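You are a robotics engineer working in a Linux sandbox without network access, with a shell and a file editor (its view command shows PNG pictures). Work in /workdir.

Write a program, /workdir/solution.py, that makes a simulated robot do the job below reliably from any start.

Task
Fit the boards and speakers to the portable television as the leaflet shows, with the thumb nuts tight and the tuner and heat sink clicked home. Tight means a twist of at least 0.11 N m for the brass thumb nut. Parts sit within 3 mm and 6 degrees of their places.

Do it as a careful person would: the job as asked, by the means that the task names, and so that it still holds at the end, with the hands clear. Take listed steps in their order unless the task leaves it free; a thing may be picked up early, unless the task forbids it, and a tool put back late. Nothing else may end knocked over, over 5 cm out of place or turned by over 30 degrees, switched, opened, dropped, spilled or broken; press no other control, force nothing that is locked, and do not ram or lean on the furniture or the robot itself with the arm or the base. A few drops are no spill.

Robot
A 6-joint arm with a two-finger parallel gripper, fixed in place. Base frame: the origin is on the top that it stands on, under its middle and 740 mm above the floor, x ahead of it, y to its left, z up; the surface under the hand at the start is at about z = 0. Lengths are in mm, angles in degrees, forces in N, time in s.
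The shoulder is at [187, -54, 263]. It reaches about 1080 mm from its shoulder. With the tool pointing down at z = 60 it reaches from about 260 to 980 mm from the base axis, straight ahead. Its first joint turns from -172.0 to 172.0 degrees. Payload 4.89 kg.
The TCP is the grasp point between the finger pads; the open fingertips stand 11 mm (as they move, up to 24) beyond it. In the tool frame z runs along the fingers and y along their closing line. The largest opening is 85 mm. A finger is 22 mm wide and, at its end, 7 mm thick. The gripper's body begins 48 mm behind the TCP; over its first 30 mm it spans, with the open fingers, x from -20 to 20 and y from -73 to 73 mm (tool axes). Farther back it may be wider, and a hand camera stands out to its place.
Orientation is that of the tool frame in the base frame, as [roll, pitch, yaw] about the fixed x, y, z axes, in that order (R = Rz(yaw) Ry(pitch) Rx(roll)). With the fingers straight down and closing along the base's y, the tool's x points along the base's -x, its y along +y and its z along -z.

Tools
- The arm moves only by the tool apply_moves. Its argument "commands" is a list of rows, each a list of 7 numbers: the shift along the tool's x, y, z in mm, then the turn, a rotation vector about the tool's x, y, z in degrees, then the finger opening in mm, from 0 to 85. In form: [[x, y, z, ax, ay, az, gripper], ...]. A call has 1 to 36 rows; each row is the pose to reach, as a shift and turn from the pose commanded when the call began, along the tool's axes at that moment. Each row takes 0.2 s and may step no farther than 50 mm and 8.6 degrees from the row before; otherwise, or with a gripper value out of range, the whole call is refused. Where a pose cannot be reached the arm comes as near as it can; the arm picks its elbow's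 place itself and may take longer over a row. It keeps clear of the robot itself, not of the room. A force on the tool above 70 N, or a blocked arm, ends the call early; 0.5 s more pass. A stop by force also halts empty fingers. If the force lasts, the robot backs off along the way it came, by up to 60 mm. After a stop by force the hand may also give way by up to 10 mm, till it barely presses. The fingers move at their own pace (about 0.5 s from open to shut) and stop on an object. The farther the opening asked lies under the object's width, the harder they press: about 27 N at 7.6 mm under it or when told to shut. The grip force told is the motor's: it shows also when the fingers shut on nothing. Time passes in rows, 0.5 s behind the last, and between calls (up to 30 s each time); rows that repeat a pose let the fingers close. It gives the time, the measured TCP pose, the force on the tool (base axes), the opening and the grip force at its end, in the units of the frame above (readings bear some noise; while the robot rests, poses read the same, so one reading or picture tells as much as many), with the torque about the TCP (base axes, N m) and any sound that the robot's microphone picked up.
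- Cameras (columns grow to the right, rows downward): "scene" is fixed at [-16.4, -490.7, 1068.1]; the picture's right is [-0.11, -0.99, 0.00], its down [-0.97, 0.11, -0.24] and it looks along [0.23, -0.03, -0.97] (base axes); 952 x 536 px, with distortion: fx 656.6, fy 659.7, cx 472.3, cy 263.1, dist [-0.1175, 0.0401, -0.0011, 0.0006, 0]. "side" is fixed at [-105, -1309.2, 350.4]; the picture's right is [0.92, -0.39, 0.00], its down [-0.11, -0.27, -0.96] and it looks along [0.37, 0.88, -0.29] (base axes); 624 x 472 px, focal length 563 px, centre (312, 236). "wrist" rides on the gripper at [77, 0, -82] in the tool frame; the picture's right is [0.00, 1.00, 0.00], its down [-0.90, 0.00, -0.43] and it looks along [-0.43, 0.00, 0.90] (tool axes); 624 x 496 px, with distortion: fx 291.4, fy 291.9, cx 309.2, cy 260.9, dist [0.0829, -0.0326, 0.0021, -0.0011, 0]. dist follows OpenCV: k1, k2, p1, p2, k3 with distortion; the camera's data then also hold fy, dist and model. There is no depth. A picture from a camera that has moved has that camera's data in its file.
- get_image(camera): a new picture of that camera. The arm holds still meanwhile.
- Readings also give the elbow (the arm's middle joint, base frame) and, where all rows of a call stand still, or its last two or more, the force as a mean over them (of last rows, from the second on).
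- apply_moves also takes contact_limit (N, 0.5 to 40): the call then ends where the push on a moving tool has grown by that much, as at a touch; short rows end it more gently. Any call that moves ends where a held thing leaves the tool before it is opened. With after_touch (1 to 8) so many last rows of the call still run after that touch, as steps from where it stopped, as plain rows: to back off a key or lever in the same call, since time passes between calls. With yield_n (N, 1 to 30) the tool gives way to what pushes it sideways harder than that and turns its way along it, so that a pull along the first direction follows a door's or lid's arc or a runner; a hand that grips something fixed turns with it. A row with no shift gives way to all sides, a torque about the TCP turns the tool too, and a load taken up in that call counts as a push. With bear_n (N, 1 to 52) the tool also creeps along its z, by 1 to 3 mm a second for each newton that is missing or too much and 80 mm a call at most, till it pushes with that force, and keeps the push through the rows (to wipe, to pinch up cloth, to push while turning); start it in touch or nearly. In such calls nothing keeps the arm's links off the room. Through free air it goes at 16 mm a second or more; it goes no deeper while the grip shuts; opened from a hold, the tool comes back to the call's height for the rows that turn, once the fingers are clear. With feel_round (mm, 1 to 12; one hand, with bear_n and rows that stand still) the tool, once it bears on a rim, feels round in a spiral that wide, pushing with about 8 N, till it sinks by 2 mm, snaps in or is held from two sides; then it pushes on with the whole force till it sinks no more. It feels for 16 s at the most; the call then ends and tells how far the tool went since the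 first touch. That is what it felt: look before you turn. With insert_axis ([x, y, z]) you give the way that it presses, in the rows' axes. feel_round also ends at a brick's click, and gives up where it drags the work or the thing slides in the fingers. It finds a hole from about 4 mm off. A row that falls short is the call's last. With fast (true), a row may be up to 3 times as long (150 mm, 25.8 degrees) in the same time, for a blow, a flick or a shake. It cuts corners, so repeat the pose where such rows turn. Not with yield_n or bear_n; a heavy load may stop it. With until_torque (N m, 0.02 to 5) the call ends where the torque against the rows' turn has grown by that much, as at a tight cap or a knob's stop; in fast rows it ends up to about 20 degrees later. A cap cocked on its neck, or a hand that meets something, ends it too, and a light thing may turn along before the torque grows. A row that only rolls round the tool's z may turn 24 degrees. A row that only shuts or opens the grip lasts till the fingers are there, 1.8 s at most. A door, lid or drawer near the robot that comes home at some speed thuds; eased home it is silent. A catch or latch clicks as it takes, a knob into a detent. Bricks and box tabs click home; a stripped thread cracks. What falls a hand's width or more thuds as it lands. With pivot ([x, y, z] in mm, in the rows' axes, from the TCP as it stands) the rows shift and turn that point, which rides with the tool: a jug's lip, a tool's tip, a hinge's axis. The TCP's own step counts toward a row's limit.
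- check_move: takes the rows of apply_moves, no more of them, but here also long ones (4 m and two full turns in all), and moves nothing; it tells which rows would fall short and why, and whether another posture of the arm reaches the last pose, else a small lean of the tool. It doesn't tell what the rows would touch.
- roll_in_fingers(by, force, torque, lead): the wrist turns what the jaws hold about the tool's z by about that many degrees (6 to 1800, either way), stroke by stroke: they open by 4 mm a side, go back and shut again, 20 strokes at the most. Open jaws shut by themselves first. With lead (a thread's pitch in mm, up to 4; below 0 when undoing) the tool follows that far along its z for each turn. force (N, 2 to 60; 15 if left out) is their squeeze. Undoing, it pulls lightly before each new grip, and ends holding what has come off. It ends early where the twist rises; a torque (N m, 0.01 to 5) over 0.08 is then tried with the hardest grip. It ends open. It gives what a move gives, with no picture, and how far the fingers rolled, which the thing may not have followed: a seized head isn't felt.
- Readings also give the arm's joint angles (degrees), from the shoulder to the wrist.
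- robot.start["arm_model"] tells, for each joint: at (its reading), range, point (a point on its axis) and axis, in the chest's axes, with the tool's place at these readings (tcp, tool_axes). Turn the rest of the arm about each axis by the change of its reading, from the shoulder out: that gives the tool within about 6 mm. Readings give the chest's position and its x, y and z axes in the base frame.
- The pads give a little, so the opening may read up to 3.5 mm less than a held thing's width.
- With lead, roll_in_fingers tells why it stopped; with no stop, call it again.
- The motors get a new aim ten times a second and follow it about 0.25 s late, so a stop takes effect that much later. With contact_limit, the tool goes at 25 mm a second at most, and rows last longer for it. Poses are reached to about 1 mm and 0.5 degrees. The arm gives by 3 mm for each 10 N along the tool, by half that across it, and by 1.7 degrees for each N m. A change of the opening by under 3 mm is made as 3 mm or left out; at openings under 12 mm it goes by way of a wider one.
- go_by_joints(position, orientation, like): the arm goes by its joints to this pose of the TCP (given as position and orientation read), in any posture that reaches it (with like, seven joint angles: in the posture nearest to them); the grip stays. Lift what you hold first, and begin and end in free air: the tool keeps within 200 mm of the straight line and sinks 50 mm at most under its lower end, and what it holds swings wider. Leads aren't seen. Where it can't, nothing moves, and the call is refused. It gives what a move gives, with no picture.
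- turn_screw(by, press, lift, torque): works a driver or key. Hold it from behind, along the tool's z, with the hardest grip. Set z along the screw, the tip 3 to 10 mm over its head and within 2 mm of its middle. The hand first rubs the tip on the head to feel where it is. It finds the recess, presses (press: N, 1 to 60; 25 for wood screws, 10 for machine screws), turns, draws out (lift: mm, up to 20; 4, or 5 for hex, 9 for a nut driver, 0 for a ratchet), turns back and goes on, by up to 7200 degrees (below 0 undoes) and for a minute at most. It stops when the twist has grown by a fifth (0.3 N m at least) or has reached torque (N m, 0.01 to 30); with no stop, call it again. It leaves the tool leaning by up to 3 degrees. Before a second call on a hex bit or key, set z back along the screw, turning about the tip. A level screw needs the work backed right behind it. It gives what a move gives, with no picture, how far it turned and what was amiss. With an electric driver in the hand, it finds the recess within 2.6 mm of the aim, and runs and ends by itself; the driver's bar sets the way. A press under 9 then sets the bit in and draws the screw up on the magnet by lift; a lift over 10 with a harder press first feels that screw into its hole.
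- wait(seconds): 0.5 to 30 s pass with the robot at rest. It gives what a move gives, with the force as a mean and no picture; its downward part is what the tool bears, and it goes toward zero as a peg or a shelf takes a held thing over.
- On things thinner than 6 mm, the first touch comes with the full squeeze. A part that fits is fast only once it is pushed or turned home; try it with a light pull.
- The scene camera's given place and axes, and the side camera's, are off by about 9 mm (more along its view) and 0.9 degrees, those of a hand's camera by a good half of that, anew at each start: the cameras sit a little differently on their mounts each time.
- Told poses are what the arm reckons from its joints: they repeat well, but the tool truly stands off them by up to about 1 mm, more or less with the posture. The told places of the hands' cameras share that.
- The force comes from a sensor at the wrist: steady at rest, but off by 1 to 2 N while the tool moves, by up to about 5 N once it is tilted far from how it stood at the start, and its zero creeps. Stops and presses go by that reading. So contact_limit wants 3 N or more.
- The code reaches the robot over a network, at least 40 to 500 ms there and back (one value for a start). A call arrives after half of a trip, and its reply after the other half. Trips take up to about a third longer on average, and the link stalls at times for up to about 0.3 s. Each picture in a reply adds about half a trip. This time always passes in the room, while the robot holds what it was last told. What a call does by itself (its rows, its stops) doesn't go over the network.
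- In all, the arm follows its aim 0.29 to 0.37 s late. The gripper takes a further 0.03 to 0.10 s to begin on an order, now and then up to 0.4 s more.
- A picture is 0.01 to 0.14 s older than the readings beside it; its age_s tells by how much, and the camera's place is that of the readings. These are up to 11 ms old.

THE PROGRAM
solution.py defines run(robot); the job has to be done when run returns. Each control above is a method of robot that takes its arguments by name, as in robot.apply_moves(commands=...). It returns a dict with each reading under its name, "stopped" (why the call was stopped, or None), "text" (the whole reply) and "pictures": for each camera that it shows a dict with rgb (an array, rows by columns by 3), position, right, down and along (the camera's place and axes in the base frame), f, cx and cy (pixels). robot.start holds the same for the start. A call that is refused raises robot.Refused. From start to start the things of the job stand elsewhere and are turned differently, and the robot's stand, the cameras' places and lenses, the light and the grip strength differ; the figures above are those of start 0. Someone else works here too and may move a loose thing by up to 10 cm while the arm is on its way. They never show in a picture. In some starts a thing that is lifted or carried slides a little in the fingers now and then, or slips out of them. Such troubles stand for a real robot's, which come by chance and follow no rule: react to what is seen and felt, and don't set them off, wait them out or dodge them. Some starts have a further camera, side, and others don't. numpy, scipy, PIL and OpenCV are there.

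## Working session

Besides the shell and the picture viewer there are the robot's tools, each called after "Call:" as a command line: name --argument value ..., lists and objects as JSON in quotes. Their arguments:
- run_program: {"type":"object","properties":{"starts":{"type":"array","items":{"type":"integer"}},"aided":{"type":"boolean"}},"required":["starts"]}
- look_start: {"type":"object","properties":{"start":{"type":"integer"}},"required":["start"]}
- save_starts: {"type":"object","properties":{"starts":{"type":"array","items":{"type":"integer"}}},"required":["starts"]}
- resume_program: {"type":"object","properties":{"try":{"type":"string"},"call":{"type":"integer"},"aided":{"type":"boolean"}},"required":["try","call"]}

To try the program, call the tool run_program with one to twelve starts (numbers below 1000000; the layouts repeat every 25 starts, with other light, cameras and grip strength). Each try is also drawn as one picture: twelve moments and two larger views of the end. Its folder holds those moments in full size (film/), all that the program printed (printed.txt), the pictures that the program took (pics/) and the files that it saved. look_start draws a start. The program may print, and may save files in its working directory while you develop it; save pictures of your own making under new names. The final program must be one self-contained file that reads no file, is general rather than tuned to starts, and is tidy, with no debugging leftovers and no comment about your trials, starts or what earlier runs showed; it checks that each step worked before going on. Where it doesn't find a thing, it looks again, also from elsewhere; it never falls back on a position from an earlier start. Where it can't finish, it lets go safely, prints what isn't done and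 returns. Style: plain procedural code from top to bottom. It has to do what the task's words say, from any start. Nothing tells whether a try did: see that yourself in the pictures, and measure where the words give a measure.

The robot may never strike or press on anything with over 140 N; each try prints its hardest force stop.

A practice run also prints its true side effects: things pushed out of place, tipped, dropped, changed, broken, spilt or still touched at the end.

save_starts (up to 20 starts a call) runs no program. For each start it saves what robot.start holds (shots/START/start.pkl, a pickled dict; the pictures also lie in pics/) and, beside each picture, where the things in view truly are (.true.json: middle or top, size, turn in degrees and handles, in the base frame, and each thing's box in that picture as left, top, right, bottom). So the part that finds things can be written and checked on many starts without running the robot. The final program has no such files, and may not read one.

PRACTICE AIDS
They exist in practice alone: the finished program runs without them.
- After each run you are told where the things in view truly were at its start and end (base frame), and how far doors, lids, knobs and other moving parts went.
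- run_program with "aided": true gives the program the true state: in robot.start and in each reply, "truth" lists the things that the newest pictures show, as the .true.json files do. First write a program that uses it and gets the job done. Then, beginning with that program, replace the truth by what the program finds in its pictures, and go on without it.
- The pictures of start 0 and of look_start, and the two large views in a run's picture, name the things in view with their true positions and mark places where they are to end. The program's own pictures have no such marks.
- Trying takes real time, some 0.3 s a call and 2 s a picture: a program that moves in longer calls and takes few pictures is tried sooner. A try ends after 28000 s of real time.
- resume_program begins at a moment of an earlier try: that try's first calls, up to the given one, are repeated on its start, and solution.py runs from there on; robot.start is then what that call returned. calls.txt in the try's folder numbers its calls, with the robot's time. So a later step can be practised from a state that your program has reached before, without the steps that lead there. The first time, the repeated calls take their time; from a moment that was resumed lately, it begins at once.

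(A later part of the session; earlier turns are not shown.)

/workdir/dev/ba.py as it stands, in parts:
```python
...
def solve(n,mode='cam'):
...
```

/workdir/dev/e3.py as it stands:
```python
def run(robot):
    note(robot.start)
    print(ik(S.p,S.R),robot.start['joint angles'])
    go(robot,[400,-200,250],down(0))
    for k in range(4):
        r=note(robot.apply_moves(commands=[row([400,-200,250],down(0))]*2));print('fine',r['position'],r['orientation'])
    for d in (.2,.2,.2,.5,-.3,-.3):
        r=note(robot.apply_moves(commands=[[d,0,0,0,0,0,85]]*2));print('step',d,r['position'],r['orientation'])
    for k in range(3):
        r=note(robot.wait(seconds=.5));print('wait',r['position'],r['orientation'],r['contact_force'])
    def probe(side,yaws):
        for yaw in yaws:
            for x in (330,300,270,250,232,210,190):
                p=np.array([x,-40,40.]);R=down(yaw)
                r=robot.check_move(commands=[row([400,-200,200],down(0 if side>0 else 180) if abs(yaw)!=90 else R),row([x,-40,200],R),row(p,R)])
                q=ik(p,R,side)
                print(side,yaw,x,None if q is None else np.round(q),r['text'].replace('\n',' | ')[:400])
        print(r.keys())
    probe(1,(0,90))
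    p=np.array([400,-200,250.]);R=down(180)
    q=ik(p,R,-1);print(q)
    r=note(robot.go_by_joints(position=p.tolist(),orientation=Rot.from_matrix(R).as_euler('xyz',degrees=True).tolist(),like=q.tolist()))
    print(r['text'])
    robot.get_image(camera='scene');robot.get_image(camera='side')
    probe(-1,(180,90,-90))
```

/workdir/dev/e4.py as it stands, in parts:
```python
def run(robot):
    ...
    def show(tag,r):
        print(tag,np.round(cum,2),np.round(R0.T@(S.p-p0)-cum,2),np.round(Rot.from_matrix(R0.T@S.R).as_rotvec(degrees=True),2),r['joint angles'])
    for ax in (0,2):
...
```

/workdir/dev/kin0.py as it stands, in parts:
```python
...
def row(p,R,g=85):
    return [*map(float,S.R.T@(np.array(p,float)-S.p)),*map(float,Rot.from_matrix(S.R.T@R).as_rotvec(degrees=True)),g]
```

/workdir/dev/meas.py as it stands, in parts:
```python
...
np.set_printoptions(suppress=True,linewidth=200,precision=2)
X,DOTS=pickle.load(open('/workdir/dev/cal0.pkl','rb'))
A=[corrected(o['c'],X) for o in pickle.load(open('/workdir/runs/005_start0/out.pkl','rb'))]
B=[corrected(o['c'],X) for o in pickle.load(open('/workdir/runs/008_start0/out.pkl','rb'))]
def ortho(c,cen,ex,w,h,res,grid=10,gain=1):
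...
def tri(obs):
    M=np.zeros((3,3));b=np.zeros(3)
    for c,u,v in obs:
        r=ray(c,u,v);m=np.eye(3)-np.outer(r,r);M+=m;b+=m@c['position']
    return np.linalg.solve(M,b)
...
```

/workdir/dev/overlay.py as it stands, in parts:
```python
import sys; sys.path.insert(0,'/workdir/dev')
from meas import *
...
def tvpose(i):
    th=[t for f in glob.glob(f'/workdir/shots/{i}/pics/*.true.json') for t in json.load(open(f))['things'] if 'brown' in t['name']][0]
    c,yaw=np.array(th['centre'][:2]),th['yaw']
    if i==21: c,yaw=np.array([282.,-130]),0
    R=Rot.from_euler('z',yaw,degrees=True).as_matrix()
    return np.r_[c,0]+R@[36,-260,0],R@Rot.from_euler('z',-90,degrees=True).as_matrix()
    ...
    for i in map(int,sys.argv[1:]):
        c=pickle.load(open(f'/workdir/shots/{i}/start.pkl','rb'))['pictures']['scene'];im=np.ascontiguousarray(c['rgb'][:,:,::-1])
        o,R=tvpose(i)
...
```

View /workdir/pics/a.png

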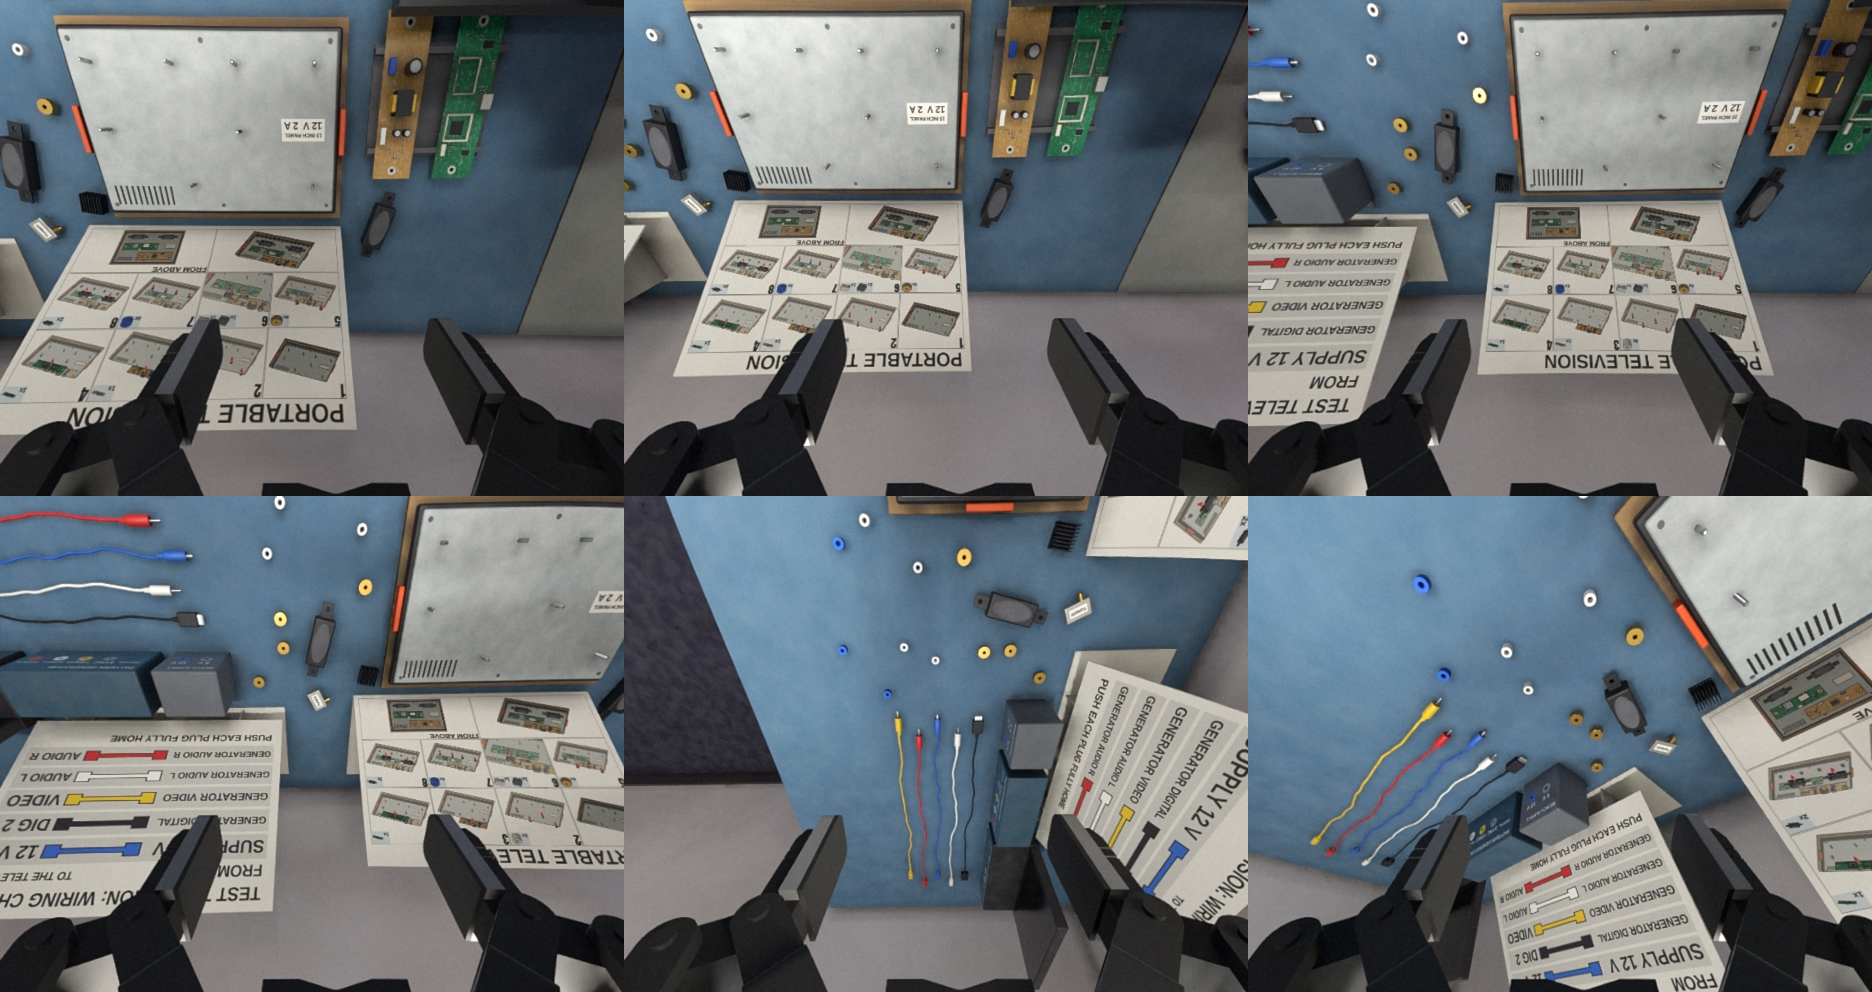

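View /workdir/pics/b.png

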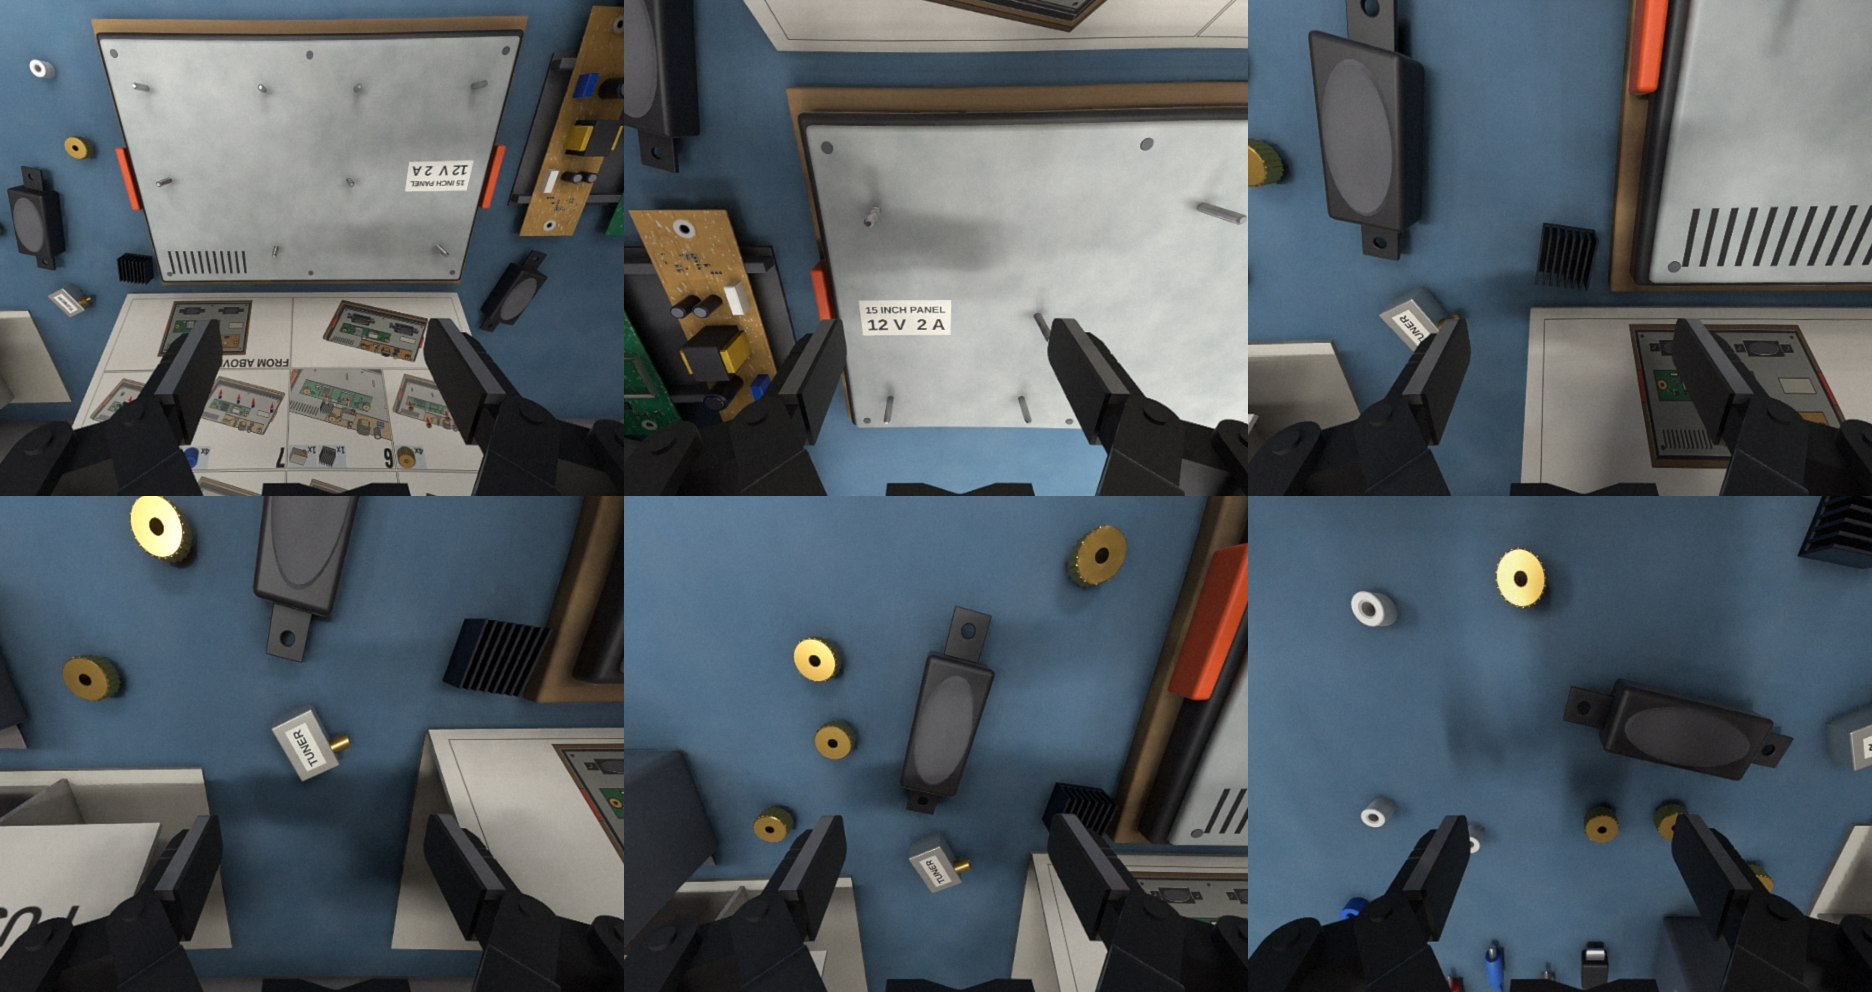

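```bash
cd /workdir; cat > dev/t1.py <<'E'
import sys; sys.path.insert(0,'/workdir/dev')
from overlay import *
im=np.full((5*250,5*400,3),255,np.uint8)
allp=[]
col={'white spacer':(120,120,120),'blue bush':(255,0,0),'brass thumb nut':(0,180,220),'slim speaker':(0,0,0),'brown supply board':(30,90,160),'green signal board':(0,160,0)}
for i in range(25):
    s=pickle.load(open(f'shots/{i}/start.pkl','rb'))
    o,R=tvpose(i)
    th={}
    for f in glob.glob(f'shots/{i}/pics/*.true.json'):
        for t in json.load(open(f))['things']: th[(t['name'],tuple(t['centre']))]=t
    def px(p): return (int(i%5*400+200+p[0]/4),int(i//5*250+90-p[1]/4))
    for a,b in station: cv2.line(im,px(a),px(b),(0,0,255),1)
    for a,b in plate: cv2.line(im,px(R.T@(a-o)),px(R.T@(b-o)),(0,200,200),1)
    j=R.T@(np.array([60,0,0])-o); cv2.circle(im,px(j),4,(255,0,255),-1)
    cv2.drawMarker(im,px(R.T@(np.array(s['position'])-o)),(255,0,255),cv2.MARKER_CROSS,10)
    for t in th.values():
        p=R.T@(np.array(t['centre'])-o);allp.append(p)
        Q=Rot.from_euler('z',t['yaw'],degrees=True).as_matrix()
        pts=[px(R.T@(np.array(t['centre'])+Q@[a*t['size'][0]/2,b*t['size'][1]/2,0]-o)) for a,b in((1,1),(1,-1),(-1,-1),(-1,1))]
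        cv2.fillPoly(im,[np.array(pts)],col.get(t['name'],(200,0,200)))
    cv2.putText(im,str(i),(i%5*400+5,i//5*250+20),0,.6,(0,0,0),1)
    m=s['arm_model']
    print(i,len(th),np.round(o[:2]),'J1',np.round(j[:2]),s['chest position'],np.round(s['position']),np.round(s['orientation']),s['joint angles'][5])
allp=np.array(allp);print(allp.min(0),allp.max(0))
cv2.imwrite('pics/a.png',im)
o=pickle.load(open('runs/005_start0/out.pkl','rb'))[3];print(o['r']['position'],o['r']['orientation'],{k:v for k,v in o['c'].items() if k!='rgb'})
print(s['arm_model'])
E
python3 dev/t1.py
```

```text
0 16 [ 268. -440.] J1 [-440. -208.] [-0.1, 0.0, 263.0] [ -43. -589.  353.] [-180.    0. -180.] 90.0
1 16 [500. -51.] J1 [-348. -275.] [0.2, 0.1, 263.0] [425.  97. 345.] [-180.    0. -180.] 90.0
2 16 [ 318. -390.] J1 [-390. -258.] [0.0, 0.0, 263.1] [ 372. -372.  328.] [-180.    0. -180.] 90.0
3 16 [ 318. -390.] J1 [-390. -258.] [-0.0, -0.1, 262.9] [ 152. -622.  281.] [180.   0. 180.] 90.0
4 16 [ 268. -290.] J1 [-290. -208.] [0.0, 0.0, 262.8] [ 326. -306.  311.] [ 180.    0. -180.] 90.0
5 16 [ 268. -290.] J1 [-290. -208.] [-0.0, -0.0, 263.0] [ 122. -588.  367.] [180.   0. 180.] 90.0
6 16 [ 318. -390.] J1 [-390. -258.] [0.1, -0.2, 263.0] [ 406. -482.  319.] [-180.    0.  180.] 90.0
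7 16 [ 318. -390.] J1 [-390. -258.] [0.0, 0.1, 262.9] [ -40. -559.  344.] [-180.    0. -180.] 90.0
8 16 [ 268. -440.] J1 [-440. -208.] [0.1, 0.3, 263.0] [ 472. -306.  338.] [-180.    0. -180.] 89.9
9 16 [ 318. -440.] J1 [-440. -258.] [-0.2, -0.1, 263.0] [ 361. -297.  367.] [-180.    0.  180.] 90.0
10 16 [ 318. -440.] J1 [-440. -258.] [-0.1, 0.0, 263.0] [ 191. -394.  353.] [ 180.    0. -180.] 90.0
11 16 [ 610. -318.] J1 [ 550. -318.] [-0.1, -0.1, 263.2] [444. -12. 301.] [ 180.    0. -180.] 90.0
12 16 [ 710. -318.] J1 [ 650. -318.] [-0.1, 0.0, 263.0] [ 469. -193.  294.] [-180.    0. -180.] 90.0
13 16 [ 318. -440.] J1 [-440. -258.] [-0.1, -0.0, 263.1] [ 225. -495.  277.] [180.   0. 180.] 90.0
14 16 [359.  91.] J1 [-148. -276.] [-0.1, -0.0, 263.1] [563. 152. 366.] [180.   0. 180.] 90.0
15 16 [500. -51.] J1 [-348. -275.] [-0.0, 0.0, 262.9] [540. -64. 310.] [180.   0. 180.] 90.0
16 16 [359.  91.] J1 [-148. -276.] [0.0, 0.1, 263.0] [ 511. -304.  286.] [ 180.    0. -180.] 90.0
17 16 [ 268. -390.] J1 [-390. -208.] [0.1, -0.0, 263.0] [ 434. -389.  287.] [-180.    0. -180.] 90.0
18 16 [359.  91.] J1 [-148. -276.] [0.0, 0.1, 263.0] [374. 308. 302.] [-180.    0. -180.] 90.0
19 16 [ 465. -157.] J1 [-398. -175.] [0.1, 0.1, 263.0] [602. -81. 330.] [180.   0. 180.] 90.0
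20 16 [ 268. -440.] J1 [-440. -208.] [0.1, -0.2, 263.0] [ -30. -560.  273.] [-180.    0. -180.] 90.1
21 16 [ 318. -390.] J1 [-390. -258.] [0.1, -0.0, 263.1] [-132. -765.  240.] [ 180.    0. -180.] 90.0
22 16 [500. -51.] J1 [-348. -275.] [-0.1, 0.1, 263.1] [ 316. -336.  325.] [-180.    0. -180.] 90.0
23 16 [ 268. -440.] J1 [-440. -208.] [0.1, -0.0, 263.1] [ 461. -358.  264.] [180.   0. 180.] 90.0
24 16 [ 318. -440.] J1 [-440. -258.] [0.1, 0.0, 263.0] [ 125. -575.  293.] [-180.    0.  180.] 90.0
[-446.   -322.38    5.  ] [482.46 276.54  28.  ]
[303.4, -434.9, 175.1] [179.9, -0.1, 180.0] {'position': array([ 227.3, -435.8,  256.7]), 'right': array([0., 1., 0.]), 'down': array([ 0.9 , -0.  ,  0.43]), 'along': array([ 0.43,  0.  , -0.9 ]), 'f': 291.4, 'cx': 309.2, 'cy': 260.9, 'fy': 291.9, 'dist': array([ 0.08, -0.03,  0.  , -0.  ,  0.  ]), 'model': 'radial', 'age_s': 0.14}
{'at': [-97.0, 13.27, 0.0, 97.85, 111.13, 89.99, -97.02], 'range': [[-170.0, 170.0], [-95.0, 112.0], [0.0, 0.0], [2.0, 164.0], [-66.0, 273.0], [-170.0, 170.0], [-175.0, 175.0]], 'point': [[60.0, 0.0, 0.0], [197.0, -16.8, 0.0], [197.0, -16.8, 0.0], [55.1, -97.7, 413.7], [10.5, -460.6, 272.4], [136.5, -476.1, 272.4], [124.4, -575.4, 172.4]], 'axis': [[0.0, 0.0, 1.0], [0.9925, -0.1219, 0.0], [0.0, 0.0, 0.0], [0.9925, -0.1219, 0.0], [-0.9925, 0.1219, 0.0], [0.1219, 0.9925, -0.0002], [0.0001, -0.0002, -1.0]], 'slides': [False, False, False, False, False, False, False], 'tcp': [124.4, -575.4, 30.4], 'tool_axes': [[-1.0, -0.0002, -0.0001], [-0.0002, 1.0, -0.0002], [0.0001, -0.0002, -1.0]]}
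```

View /workdir/pics/a.png

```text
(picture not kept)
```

```bash
cd /workdir; mkdir -p src; cat > src/a_base.py <<'E'
"""Fit the boards and speakers to the portable television.

Every thing is found by fitting the edges of a small solid model to the hand camera's pictures.
The same models keep the arm clear of the bench. Poses are 4 x 4 matrices; units are mm, degrees and N.
"""
from itertools import product
from types import SimpleNamespace as Bag

import cv2
import numpy as np
from numpy.linalg import inv, norm
from scipy.spatial.transform import Rotation

UP = np.array([0.0, 0.0, 1.0])
state = Bag()


# ---------------------------------------------------------------- poses

def shift(x=0.0, y=0.0, z=0.0):
    pose = np.eye(4)
    pose[:3, 3] = x, y, z
    return pose


def turn(x=0.0, y=0.0, z=0.0):
    pose = np.eye(4)
    pose[:3, :3] = cv2.Rodrigues(np.radians([float(x), float(y), float(z)]))[0]
    return pose


def to_pose(row):
    return shift(*row[:3]) @ turn(*row[3:6])


def to_row(pose):
    return np.r_[pose[:3, 3], Rotation.from_matrix(pose[:3, :3]).as_rotvec(degrees=True)]


def carry(pose, points):
    return np.asarray(points, float) @ pose[:3, :3].T + pose[:3, 3]


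def heading(pose):
    return np.degrees(np.arctan2(pose[1, 0], pose[0, 0]))


def tilt(pose):
    return np.degrees(np.arccos(np.clip(pose[2, 2], -1, 1)))


def apart(a, b):
    return norm(a[:2, 3] - b[:2, 3])


def blend(a, b, share):
    return a @ to_pose(share * to_row(inv(a) @ b))


E
cat > src/b_models.py <<'E'
# ---------------------------------------------------------------- models

def oblong(length, width, x=0.0, y=0.0):
    return np.array([[-1, -1], [1, -1], [1, 1], [-1, 1]]) * [length / 2, width / 2] + [x, y]


def oval(length, width, x=0.0, y=0.0):
    angles = np.radians(np.arange(0, 360, 15))
    return np.c_[np.cos(angles), np.sin(angles)] * [length / 2, width / 2] + [x, y]


def disc(diameter, x=0.0, y=0.0):
    return oval(diameter, diameter, x, y)


def solid(outline, low, high, top=1.0, sides=0.4):
    """An upright prism; top and sides say how much its edges count in a fit."""
    return Bag(outline=outline, low=low, high=high, top=top, sides=sides, sign=0)


def mark(outline, height, sign=0, weight=1.0):
    """A flat outline that is brighter (1) or darker (-1) inside, or either (0)."""
    return Bag(outline=outline, low=height, high=height, top=weight, sides=0, sign=sign)


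def make_model(pieces, spacing):
    """Edge samples, half-spaces and bounding boxes of a list of solids and marks."""
    samples, hulls, boxes = [], [], []

    def add_edge(a, b, face, other, sharp, sign, weight):
        count = max(1, round(norm(b - a) / spacing))
        for share in (np.arange(count) + 0.5) / count if weight else ():
            samples.append(np.r_[a + share * (b - a), (b - a) / norm(b - a), face, other, sharp, sign, weight])

    for piece in pieces:
        corners = np.c_[piece.outline, np.zeros(len(piece.outline))]
        along = np.roll(corners, -1, 0) - corners
        outward = np.cross(along, UP) / norm(along, axis=1)[:, None]
        low, high, flat = piece.low * UP, piece.high * UP, piece.low == piece.high
        for k, (a, b) in enumerate(zip(corners, corners + along)):
            add_edge(a + high, b + high, UP, UP if flat else outward[k], True, piece.sign, piece.top)
            add_edge(a + low, b + low, -UP, outward[k], True, 0, piece.sides / 2)
            add_edge(a + low, a + high, outward[k - 1], outward[k], False, 0, piece.sides)
        if not flat:
            hulls.append((np.r_[outward, [UP, -UP]], np.r_[(outward * corners).sum(1), piece.high, -piece.low]))
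            boxes.append((corners.min(0) + low, corners.max(0) + high))
    table = np.array(samples).reshape(-1, 15)
    return Bag(points=table[:, :3], along=table[:, 3:6], face=table[:, 6:9], other=table[:, 9:12],
               sharp=table[:, 12] > 0, sign=table[:, 13], weight=table[:, 14], hulls=hulls, boxes=boxes)


PLATE = 34.0
STUDS = [(-138, 70), (38, 70), (-38, -2), (138, -2)]
PEGS = [(-140, -78), (-40, -78), (40, -78), (140, -78)]

TV = make_model(
    [solid(oblong(370, 258), 0, 12, 0, 0), solid(oblong(346, 232), 12, 32, 0, 0), mark(oblong(336, 222), PLATE, 1, 0.5),
     mark(oblong(60, 28, -126, -2), PLATE, 1, 0.5)]
    + [solid(oblong(14, 60, x), 12, 36, 0, 0) for x in (-177, 177)]
    + [mark(disc(6, x, y), PLATE, -1, 0.5) for x in (-160, 0, 160) for y in (-102, 102)]
    + [mark(oblong(3, 28, x, 88), PLATE, -1, 0.3) for x in range(74, 155, 8)]
    + [solid(disc(5, *at), PLATE, 57, 0, 1) for at in STUDS]
    + [solid(disc(5, *at), PLATE, 51, 0, 1) for at in PEGS], 3)


def ring_model(diameter, height, bore):
    return make_model([solid(disc(diameter), 0, height), mark(disc(bore), height, -1, 0.5)], 3)


def board_model(pieces):
    holes = [mark(disc(size, x), 1.6, sign, 0.5) for x in (-88, 88) for size, sign in ((12.5, 0), (5.8, -1))]
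    return make_model([solid(oblong(200, 56), 0, 1.6, 1, 0)] + holes + pieces, 4)


SPACER = ring_model(13, 12, 6)
BUSH = ring_model(15, 10, 6)
NUT = ring_model(20, 14, 5)
BROWN = board_model([solid(oblong(30, 22), 1.6, 24.6), solid(disc(16, -40, 8), 1.6, 22), solid(oblong(18, 8, -41, -18), 1.6, 14),
                     solid(oblong(18, 7, 41, -20), 1.6, 10)])
GREEN = board_model([solid(oblong(18, 13, 0, 22), 1.6, 14.6), solid(oblong(17, 7, 61.5, -18.5), 1.6, 7.6),
                     mark(oblong(40.8, 29.1, -30, -8), 5.6, 1), mark(oblong(35.2, 35.2, 31, -6), 5.6, 1)])
TUNER = make_model([solid(oblong(36, 24), 0, 16), mark(oblong(26, 13), 16, 1, 0.5), solid(oblong(8, 10, -8, -17), 4, 12, 0, 0)], 3)
SINK = make_model([solid(oblong(30, 30), 0, 18)], 2)
SPEAKER = make_model([solid(oblong(74, 34), 0, 24, 0.5), solid(oblong(118, 18), 10, 12.5, 1, 0), mark(oval(61, 27.5), 24, 1)]
                     + [mark(disc(6.5, x), 12.5, 0, 0.5) for x in (-50, 50)], 3)


E
cat > src/c_fit.py <<'E'
# ---------------------------------------------------------------- pictures and edge fitting

def make_view(picture, eye):
    """A picture with its lens, the camera's pose and the direction of its edges."""
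    rgb = cv2.GaussianBlur(picture["rgb"].astype(np.float32), (0, 0), 0.6)
    log = np.log(rgb + 10)
    dx, dy = cv2.Sobel(log, -1, 1, 0, scale=1 / 8), cv2.Sobel(log, -1, 0, 1, scale=1 / 8)
    grain = np.dstack([(dx * dx - dy * dy).sum(2), (2 * dx * dy).sum(2)])
    grain /= (dx * dx + dy * dy).sum(2, keepdims=True) + 0.06 ** 2
    return Bag(rgb=rgb, log=log, grain=grain, eye=eye, free=np.ones(rgb.shape[:2], np.uint8),
               focus=np.array([picture["f"], picture.get("fy", picture["f"])]),
               centre=np.array([picture["cx"], picture["cy"]]), lens=picture.get("dist", np.zeros(5)))


def project(view, points):
    q = (points - view.eye[:3, 3]) @ view.eye[:3, :3]
    depth = np.maximum(q[..., 2], 1e-3)
    x, y = q[..., 0] / depth, q[..., 1] / depth
    k1, k2, p1, p2 = view.lens[:4]
    r = np.minimum(x * x + y * y, 2.2)
    s = 1 + r * (k1 + r * k2) + 2 * (p1 * y + p2 * x)
    return np.stack([x * s + p2 * r, y * s + p1 * r], -1) * view.focus + view.centre


def sample(image, pixels):
    return cv2.remap(image, np.clip(pixels, -9, 9999).astype(np.float32), None, cv2.INTER_LINEAR)


def hidden(points, eye, model, pose):
    """Which points the model's solids hide from the eye."""
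    local = inv(pose)
    points = carry(local, points)
    rays = carry(local, eye) - points
    result = np.zeros(len(points), bool)
    for normals, offsets in model.hulls:
        rate = rays @ normals.T + 1e-9
        reach = (offsets - 0.1 - points @ normals.T) / rate
        result |= np.where(rate < 0, reach, 0).max(1) < np.where(rate > 0, reach, 1).min(1)
    return result


def edges_seen(model, pose, view, others=()):
    """The model's edge samples that the view shows: their numbers, pixels and inward normals."""
    eye = view.eye[:3, 3]
    sight = carry(inv(pose), eye) - model.points
    face, other = (sight * model.face).sum(1) > 0, (sight * model.other).sum(1) > 0
    seen = np.flatnonzero((face != other) | (face & model.sharp))
    points = carry(pose, model.points[seen])
    pixels = project(view, points)
    along = project(view, carry(pose, model.points[seen] + 0.1 * model.along[seen])) - pixels
    keep = sample(view.free, pixels[None])[0] > 0
    for thing, place in [(model, pose), *others]:
        keep[keep] = ~hidden(points[keep], eye, thing, place)
    normals = along[:, ::-1] * [1, -1] / (norm(along, axis=1)[:, None] + 1e-9)
    return seen[keep], pixels[keep], normals[keep]


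def find_edges(view, pixels, normals, signs, reach):
    """How far along each normal the best edge lies in the picture, and how clear it is (0 to 1)."""
    steps = np.arange(-reach - 1, reach + 1.1, 0.5)
    profile = sample(view.rgb, pixels[:, None] + normals[:, None] * steps[:, None])
    slope = (profile[:, 2:] - profile[:, :-2]) / (profile.mean((1, 2), keepdims=True) + 10)
    strength = norm(slope, axis=2) * (signs[:, None] * slope.sum(2) >= 0)
    before, here, after = strength[:, :-2], strength[:, 1:-1], strength[:, 2:]
    clear = here ** 2 / (here ** 2 + 0.06 ** 2) * (here > before) * (here >= after)
    best = (clear * here ** 0.3 * np.exp(-0.7 * (steps[2:-2] / reach) ** 2)).argmax(1)
    before, here, after, clear = (a[np.arange(len(best)), best] for a in (before, here, after, clear))
    return steps[2:-2][best] + 0.25 * np.clip((after - before) / (2 * here - before - after + 1e-6), -1, 1), clear


def adjust(model, views, arrange, slack, reaches, others=()):
    """Edge fit over free numbers. arrange(numbers) gives the model's pose and each view's camera pose.

    slack is how far each number is likely to lie from zero. Returns the numbers and the share of edges that agree.
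    """
    slack = np.array(slack, float)
    numbers, support = np.zeros(len(slack)), 0.0

    def arranged(values):
        pose, eyes = arrange(values)
        return pose, [Bag(**{**vars(view), "eye": eye}) for view, eye in zip(views, eyes)]

    for reach in reaches:
        pose, current = arranged(numbers)
        nudged = [arranged(numbers + 0.01 * unit) for unit in np.eye(len(slack))]
        rows = []
        for k, view in enumerate(current):
            seen, pixels, normals = edges_seen(model, pose, view, others)
            if len(seen):
                offsets, clear = find_edges(view, pixels, normals, model.sign[seen], reach)
                rates = [((project(v[k], carry(p, model.points[seen])) - pixels) * normals).sum(1) / 0.01 for p, v in nudged]
                rows.append(np.c_[offsets, clear, model.weight[seen], np.transpose(rates) * slack])
        if sum(map(len, rows)) < 8:
            return numbers, 0.0
        table = np.concatenate(rows)
        (offsets, clear, weights), rates = table[:, :3].T, table[:, 3:]
        step = np.zeros(len(slack))
        for width in np.geomspace(reach, reach / 4, 4):
            trust = weights * clear / (1 + ((offsets - rates @ step) / width) ** 2) ** 2
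            step = np.linalg.solve((rates.T * trust) @ rates + np.eye(len(slack)),
                                   (rates.T * trust) @ offsets - numbers / np.maximum(slack, 1e-9))
        numbers = numbers + step * slack
        support = np.average(clear * np.exp(-(offsets - rates @ step) ** 4), weights=weights)
    return numbers, support


def fit(model, pose, views, slack, reaches=(4, 3, 2, 1.5), others=()):
    """Refine a pose; slack holds its likely error along and about its own axes."""
    eyes = [view.eye for view in views]
    numbers, support = adjust(model, views, lambda n: (pose @ to_pose(n), eyes), slack, reaches, others)
    return pose @ to_pose(numbers), support


E
cat > dev/dv.py <<'E'
import sys,glob,json,pickle,os
sys.path.insert(0,'/workdir/dev')
exec(''.join(open(f).read() for f in sorted(glob.glob('/workdir/src/[a-x]_*.py'))))
np.set_printoptions(suppress=True,linewidth=200,precision=2)
def told(c):
    T=np.eye(4);T[:3,:3]=Rotation.from_matrix(np.array([c['right'],c['down'],c['along']]).T).as_matrix();T[:3,3]=c['position'];return T
def oldviews(run):
    X,_=pickle.load(open('/workdir/dev/cal0.pkl','rb'));vs=[]
    for o in pickle.load(open(f'/workdir/runs/{run}/out.pkl','rb')):
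        v=make_view(o['c'],told(o['c'])@to_pose(X));v.raw=told(o['c']);v.r=o['r']
        v.free[290:,:260]=0;v.free[290:,380:]=0;v.free[470:]=0;vs.append(v)
    return vs
def show(view,items,zoom=3,pad=12,size=None,gain=1):
    pts=[edges_seen(m,p,view) for m,p in items];allp=np.concatenate([p[1] for p in pts])
    if not len(allp): return np.zeros((size or 50,size or 50,3),np.uint8)
    lo=allp.min(0)-pad;hi=allp.max(0)+pad
    if size: zoom=size/max(hi-lo);mid=(lo+hi)/2;lo=mid-size/zoom/2;dim=(size,size)
    else: dim=tuple(((hi-lo)*zoom).astype(int))
    M=np.array([[zoom,0,-lo[0]*zoom],[0,zoom,-lo[1]*zoom]])
    im=cv2.warpAffine(np.clip(255*(view.rgb[:,:,::-1]/255)**(1/gain),0,255).astype(np.uint8),M,dim,flags=cv2.INTER_CUBIC)
    for q in allp: cv2.circle(im,tuple(np.round((q-lo)*zoom*16).astype(int)),16,(255,0,255),-1,cv2.LINE_AA,4)
    return im
def sheet(ims,cols,name='a'):
    h=max(i.shape[0] for i in ims);w=max(i.shape[1] for i in ims)
    out=np.zeros((h*((len(ims)+cols-1)//cols),w*cols,3),np.uint8)
    for k,i in enumerate(ims): out[k//cols*h:k//cols*h+i.shape[0],k%cols*w:k%cols*w+i.shape[1]]=i
    cv2.imwrite(f'/workdir/pics/{name}.png',out)
def rp(p): return np.r_[p[:3,3],heading(p),tilt(p)]
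def measure_rect(views,pose,L,Wd,x,y,z,sign,kind=None,zs=0.01):
    kind=kind or oblong;v=np.array([L,Wd,x,y,z],float)
    for reach in (4,3,2,1.5,1.5):
        m=make_model([mark(kind(*v[:4]),v[4],sign)],1.5);A=[];b=[]
        for view in views:
            s,px,n=edges_seen(m,pose,view)
            if not len(s): continue
            o,c=find_edges(view,px,n,m.sign[s],reach);P=m.points[s];J=[]
            for d in (np.c_[(P[:,0]-v[2])/v[0],0*P[:,:2]],np.c_[0*P[:,0],(P[:,1]-v[3])/v[1],0*P[:,0]],[1,0,0],[0,1,0],[0,0,1]):
                J.append(((project(view,carry(pose,P+.01*np.array(d)))-px)*n).sum(1)/.01)
            w=np.sqrt(c/(1+(o/reach*2)**2)**2);A.append(np.transpose(J)*w[:,None]);b.append(o*w)
        if not A: return None
        A=np.concatenate(A);b=np.concatenate(b);v+=np.linalg.solve(A.T@A+np.diag([.01,.01,.01,.01,1/zs**2]),A.T@b)
    return v
E
cat > dev/t2.py <<'E'
from dv import *
import time
A=oldviews('005_start0');vs=A[:22]
T=shift(268.2,-440.5,0)@turn(z=-90)
t=time.time();T,s=fit(TV,T,vs,[3,3,1,.01,.01,.5]);print(rp(T),s,time.time()-t)
for x in (-160,0,160):
  for y in (-102,102): print('dot',measure_rect(vs,T,6,6,x,y,34,-1,oval,5))
print('plate',measure_rect(vs,T,336,222,0,0,34,1,None,5))
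print('label',measure_rect(vs,T,60,28,-126,-2,34,1,None,5))
for x in range(74,155,16): print('vent',measure_rect(vs,T,3,28,x,88,34,-1,None,5))
for at in STUDS+PEGS:
    m=make_model([solid(disc(5),PLATE,57 if at in STUDS else 51,0,1)],2);p,s=fit(m,T@shift(*at),vs[9:21],[2,2,0,0,0,0]);print(at,(inv(T)@p)[:2,3],s)
sheet([show(A[k],[(TV,T)],size=800) for k in (0,10)],2)
E
cd dev; python3 t2.py
```

```text
[ 268.02 -440.76    0.8   -90.01    0.  ] 0.7229961071324177 0.44646501541137695
dot [   6.05    5.95 -160.02 -102.09   33.68]
dot [   5.98    5.87 -160.41  101.96   33.44]
dot [   6.      6.02   -0.1  -101.94   33.5 ]
dot [  5.88   5.96  -0.35 102.2   32.99]
dot [   6.25    5.94  160.08 -101.9    33.25]
dot [  5.84   5.95 159.96 102.33  33.2 ]
plate [339.61 223.61  -0.13   0.05  31.66]
label [  60.1    28.06 -125.16   -4.     33.51]
vent [ 2.87 27.93 74.72 88.06 33.51]
vent [ 2.92 27.97 90.75 88.15 33.46]
vent [  2.92  28.02 106.74  88.09  33.45]
vent [  2.92  27.92 122.8   88.2   33.36]
vent [  2.94  28.14 138.91  88.24  33.05]
vent [  2.93  28.05 154.83  88.28  33.25]
(-138, 70) [-138.08   70.28] 0.6191548310551623
(38, 70) [37.81 69.96] 0.7691408594704049
(-38, -2) [-37.95  -1.88] 0.819557480664943
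(138, -2) [138.15  -1.66] 0.8263140511894613
(-140, -78) [-140.13  -78.18] 0.6821260231258709
(-40, -78) [-40.09 -77.85] 0.8842629231544257
(40, -78) [ 39.82 -77.8 ] 0.8504415181238517
(140, -78) [140.11 -77.76] 0.9110117003775966
```

View /workdir/pics/a.png

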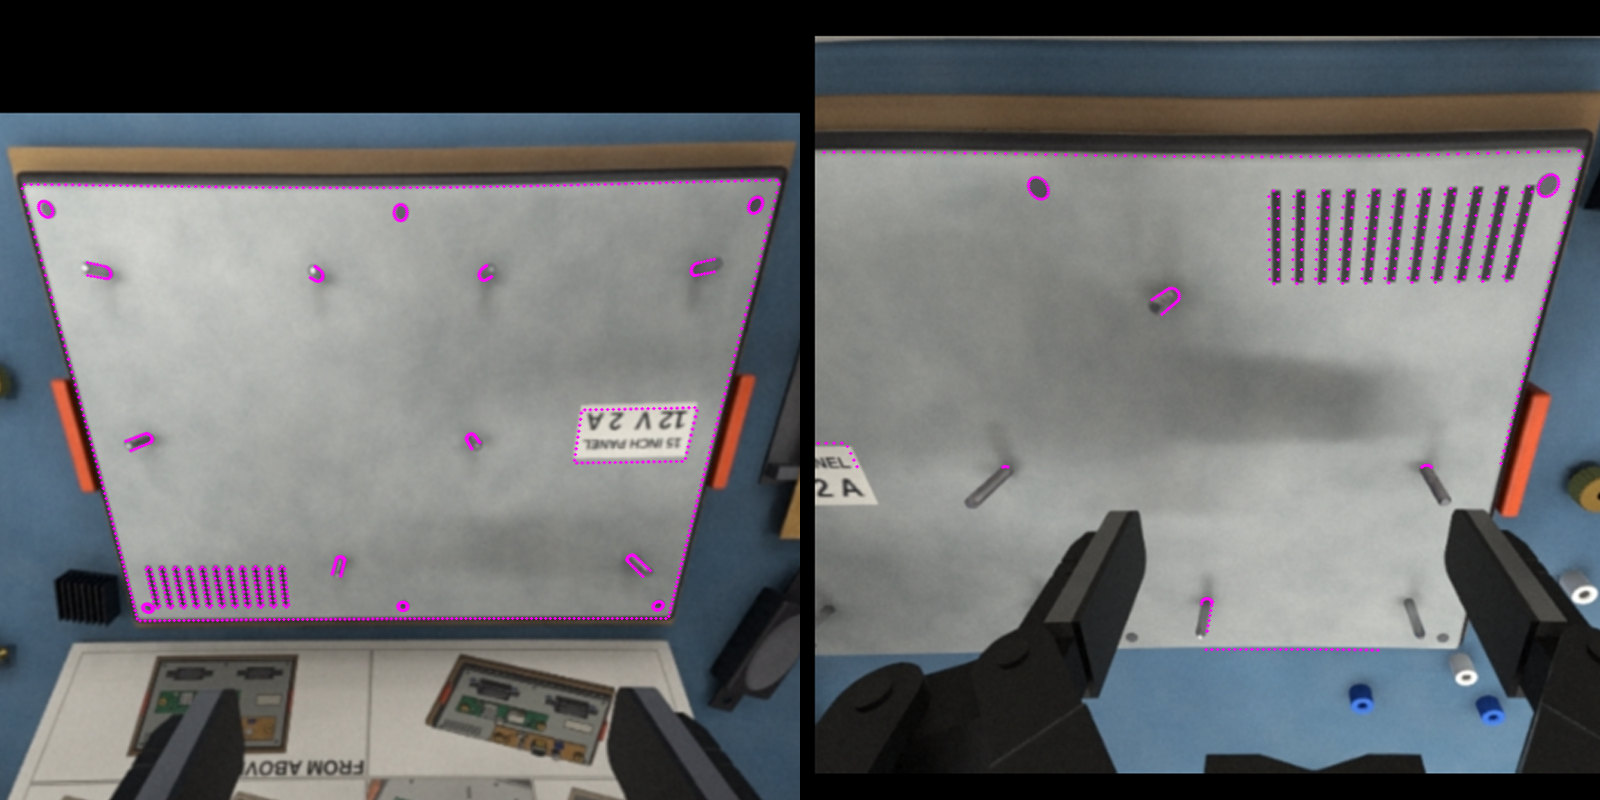

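```bash
cd /workdir/dev; cat > t3.py <<'E'
from dv import *
A=oldviews('005_start0');B=oldviews('008_start0')
vs=B[11:23];ims=[]
for m,p in ((BROWN,shift(232,-180,16)),(GREEN,shift(232,-90,16))):
    p,s=fit(m,p,vs,[3,3,2,2,1,1]);print(rp(p),s)
    print(' outline',measure_rect(vs,p,200,56,0,0,1.6,0,None,3))
    for x in(-88,88): print(' pad',measure_rect(vs,p,12.5,12.5,x,0,1.6,0,oval,3),measure_rect(vs,p,5.8,5.8,x,0,1.6,-1,oval,3))
    if m is BROWN:
        print(measure_rect(vs,p,30,22,0,0,24.6,0,None,3),measure_rect(vs,p,16,16,-40,8,22,0,oval,3),measure_rect(vs,p,18,8,-41,-18,14,0,None,3),measure_rect(vs,p,18,7,41,-20,10,0,None,3))
    else:
        print(measure_rect(vs,p,18,13,0,22,14.6,1,None,3),measure_rect(vs,p,17,7,61.5,-18.5,7.6,1,None,3),measure_rect(vs,p,40.8,29.1,-30,-8,5.6,1,None,3),measure_rect(vs,p,35.2,35.2,31,-6,5.6,1,None,3))
    n=[len(edges_seen(m,p,v)[0]) for v in vs]
    for k in np.argsort(n)[-2:]: ims.append(show(vs[k],[(m,p)],size=800))
sheet(ims,2)
E
python3 t3.py
```

```text
[ 232.84 -180.63   15.8     0.04    0.2 ] 0.8293879921416778
 outline [200.13  55.92  -0.03   0.     1.55]
 pad [ 12.24  12.18 -87.94  -0.13   1.79] [  5.37   5.51 -87.9   -0.2    1.43]
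 pad [12.25 12.33 88.15 -0.09  1.91] [ 5.65  5.67 88.   -0.02  1.55]
[29.5  22.26 -0.43  0.15 23.96] [ 14.89  16.23 -41.48   8.26  21.13] [ 18.04   7.76 -41.99 -18.22  13.3 ] [ 19.38   6.98  41.16 -20.06   9.14]
[232.75 -90.6   15.82   0.04   0.05] 0.8041250472691455
 outline [200.14  55.92  -0.07   0.07   1.3 ]
 pad [ 12.17  12.28 -87.73  -0.08   2.09] [  5.05   5.33 -87.35  -0.22   2.14]
 pad [12.28 12.36 88.2  -0.02  1.85] [ 5.56  5.48 88.02  0.03  1.51]
[17.36 12.81 -0.04 21.67 14.06] [ 16.17   6.18  59.96 -20.01   6.16] [ 40.9   28.86 -29.99  -7.85   6.05] [35.02 35.15 31.01 -5.95  6.22]
```

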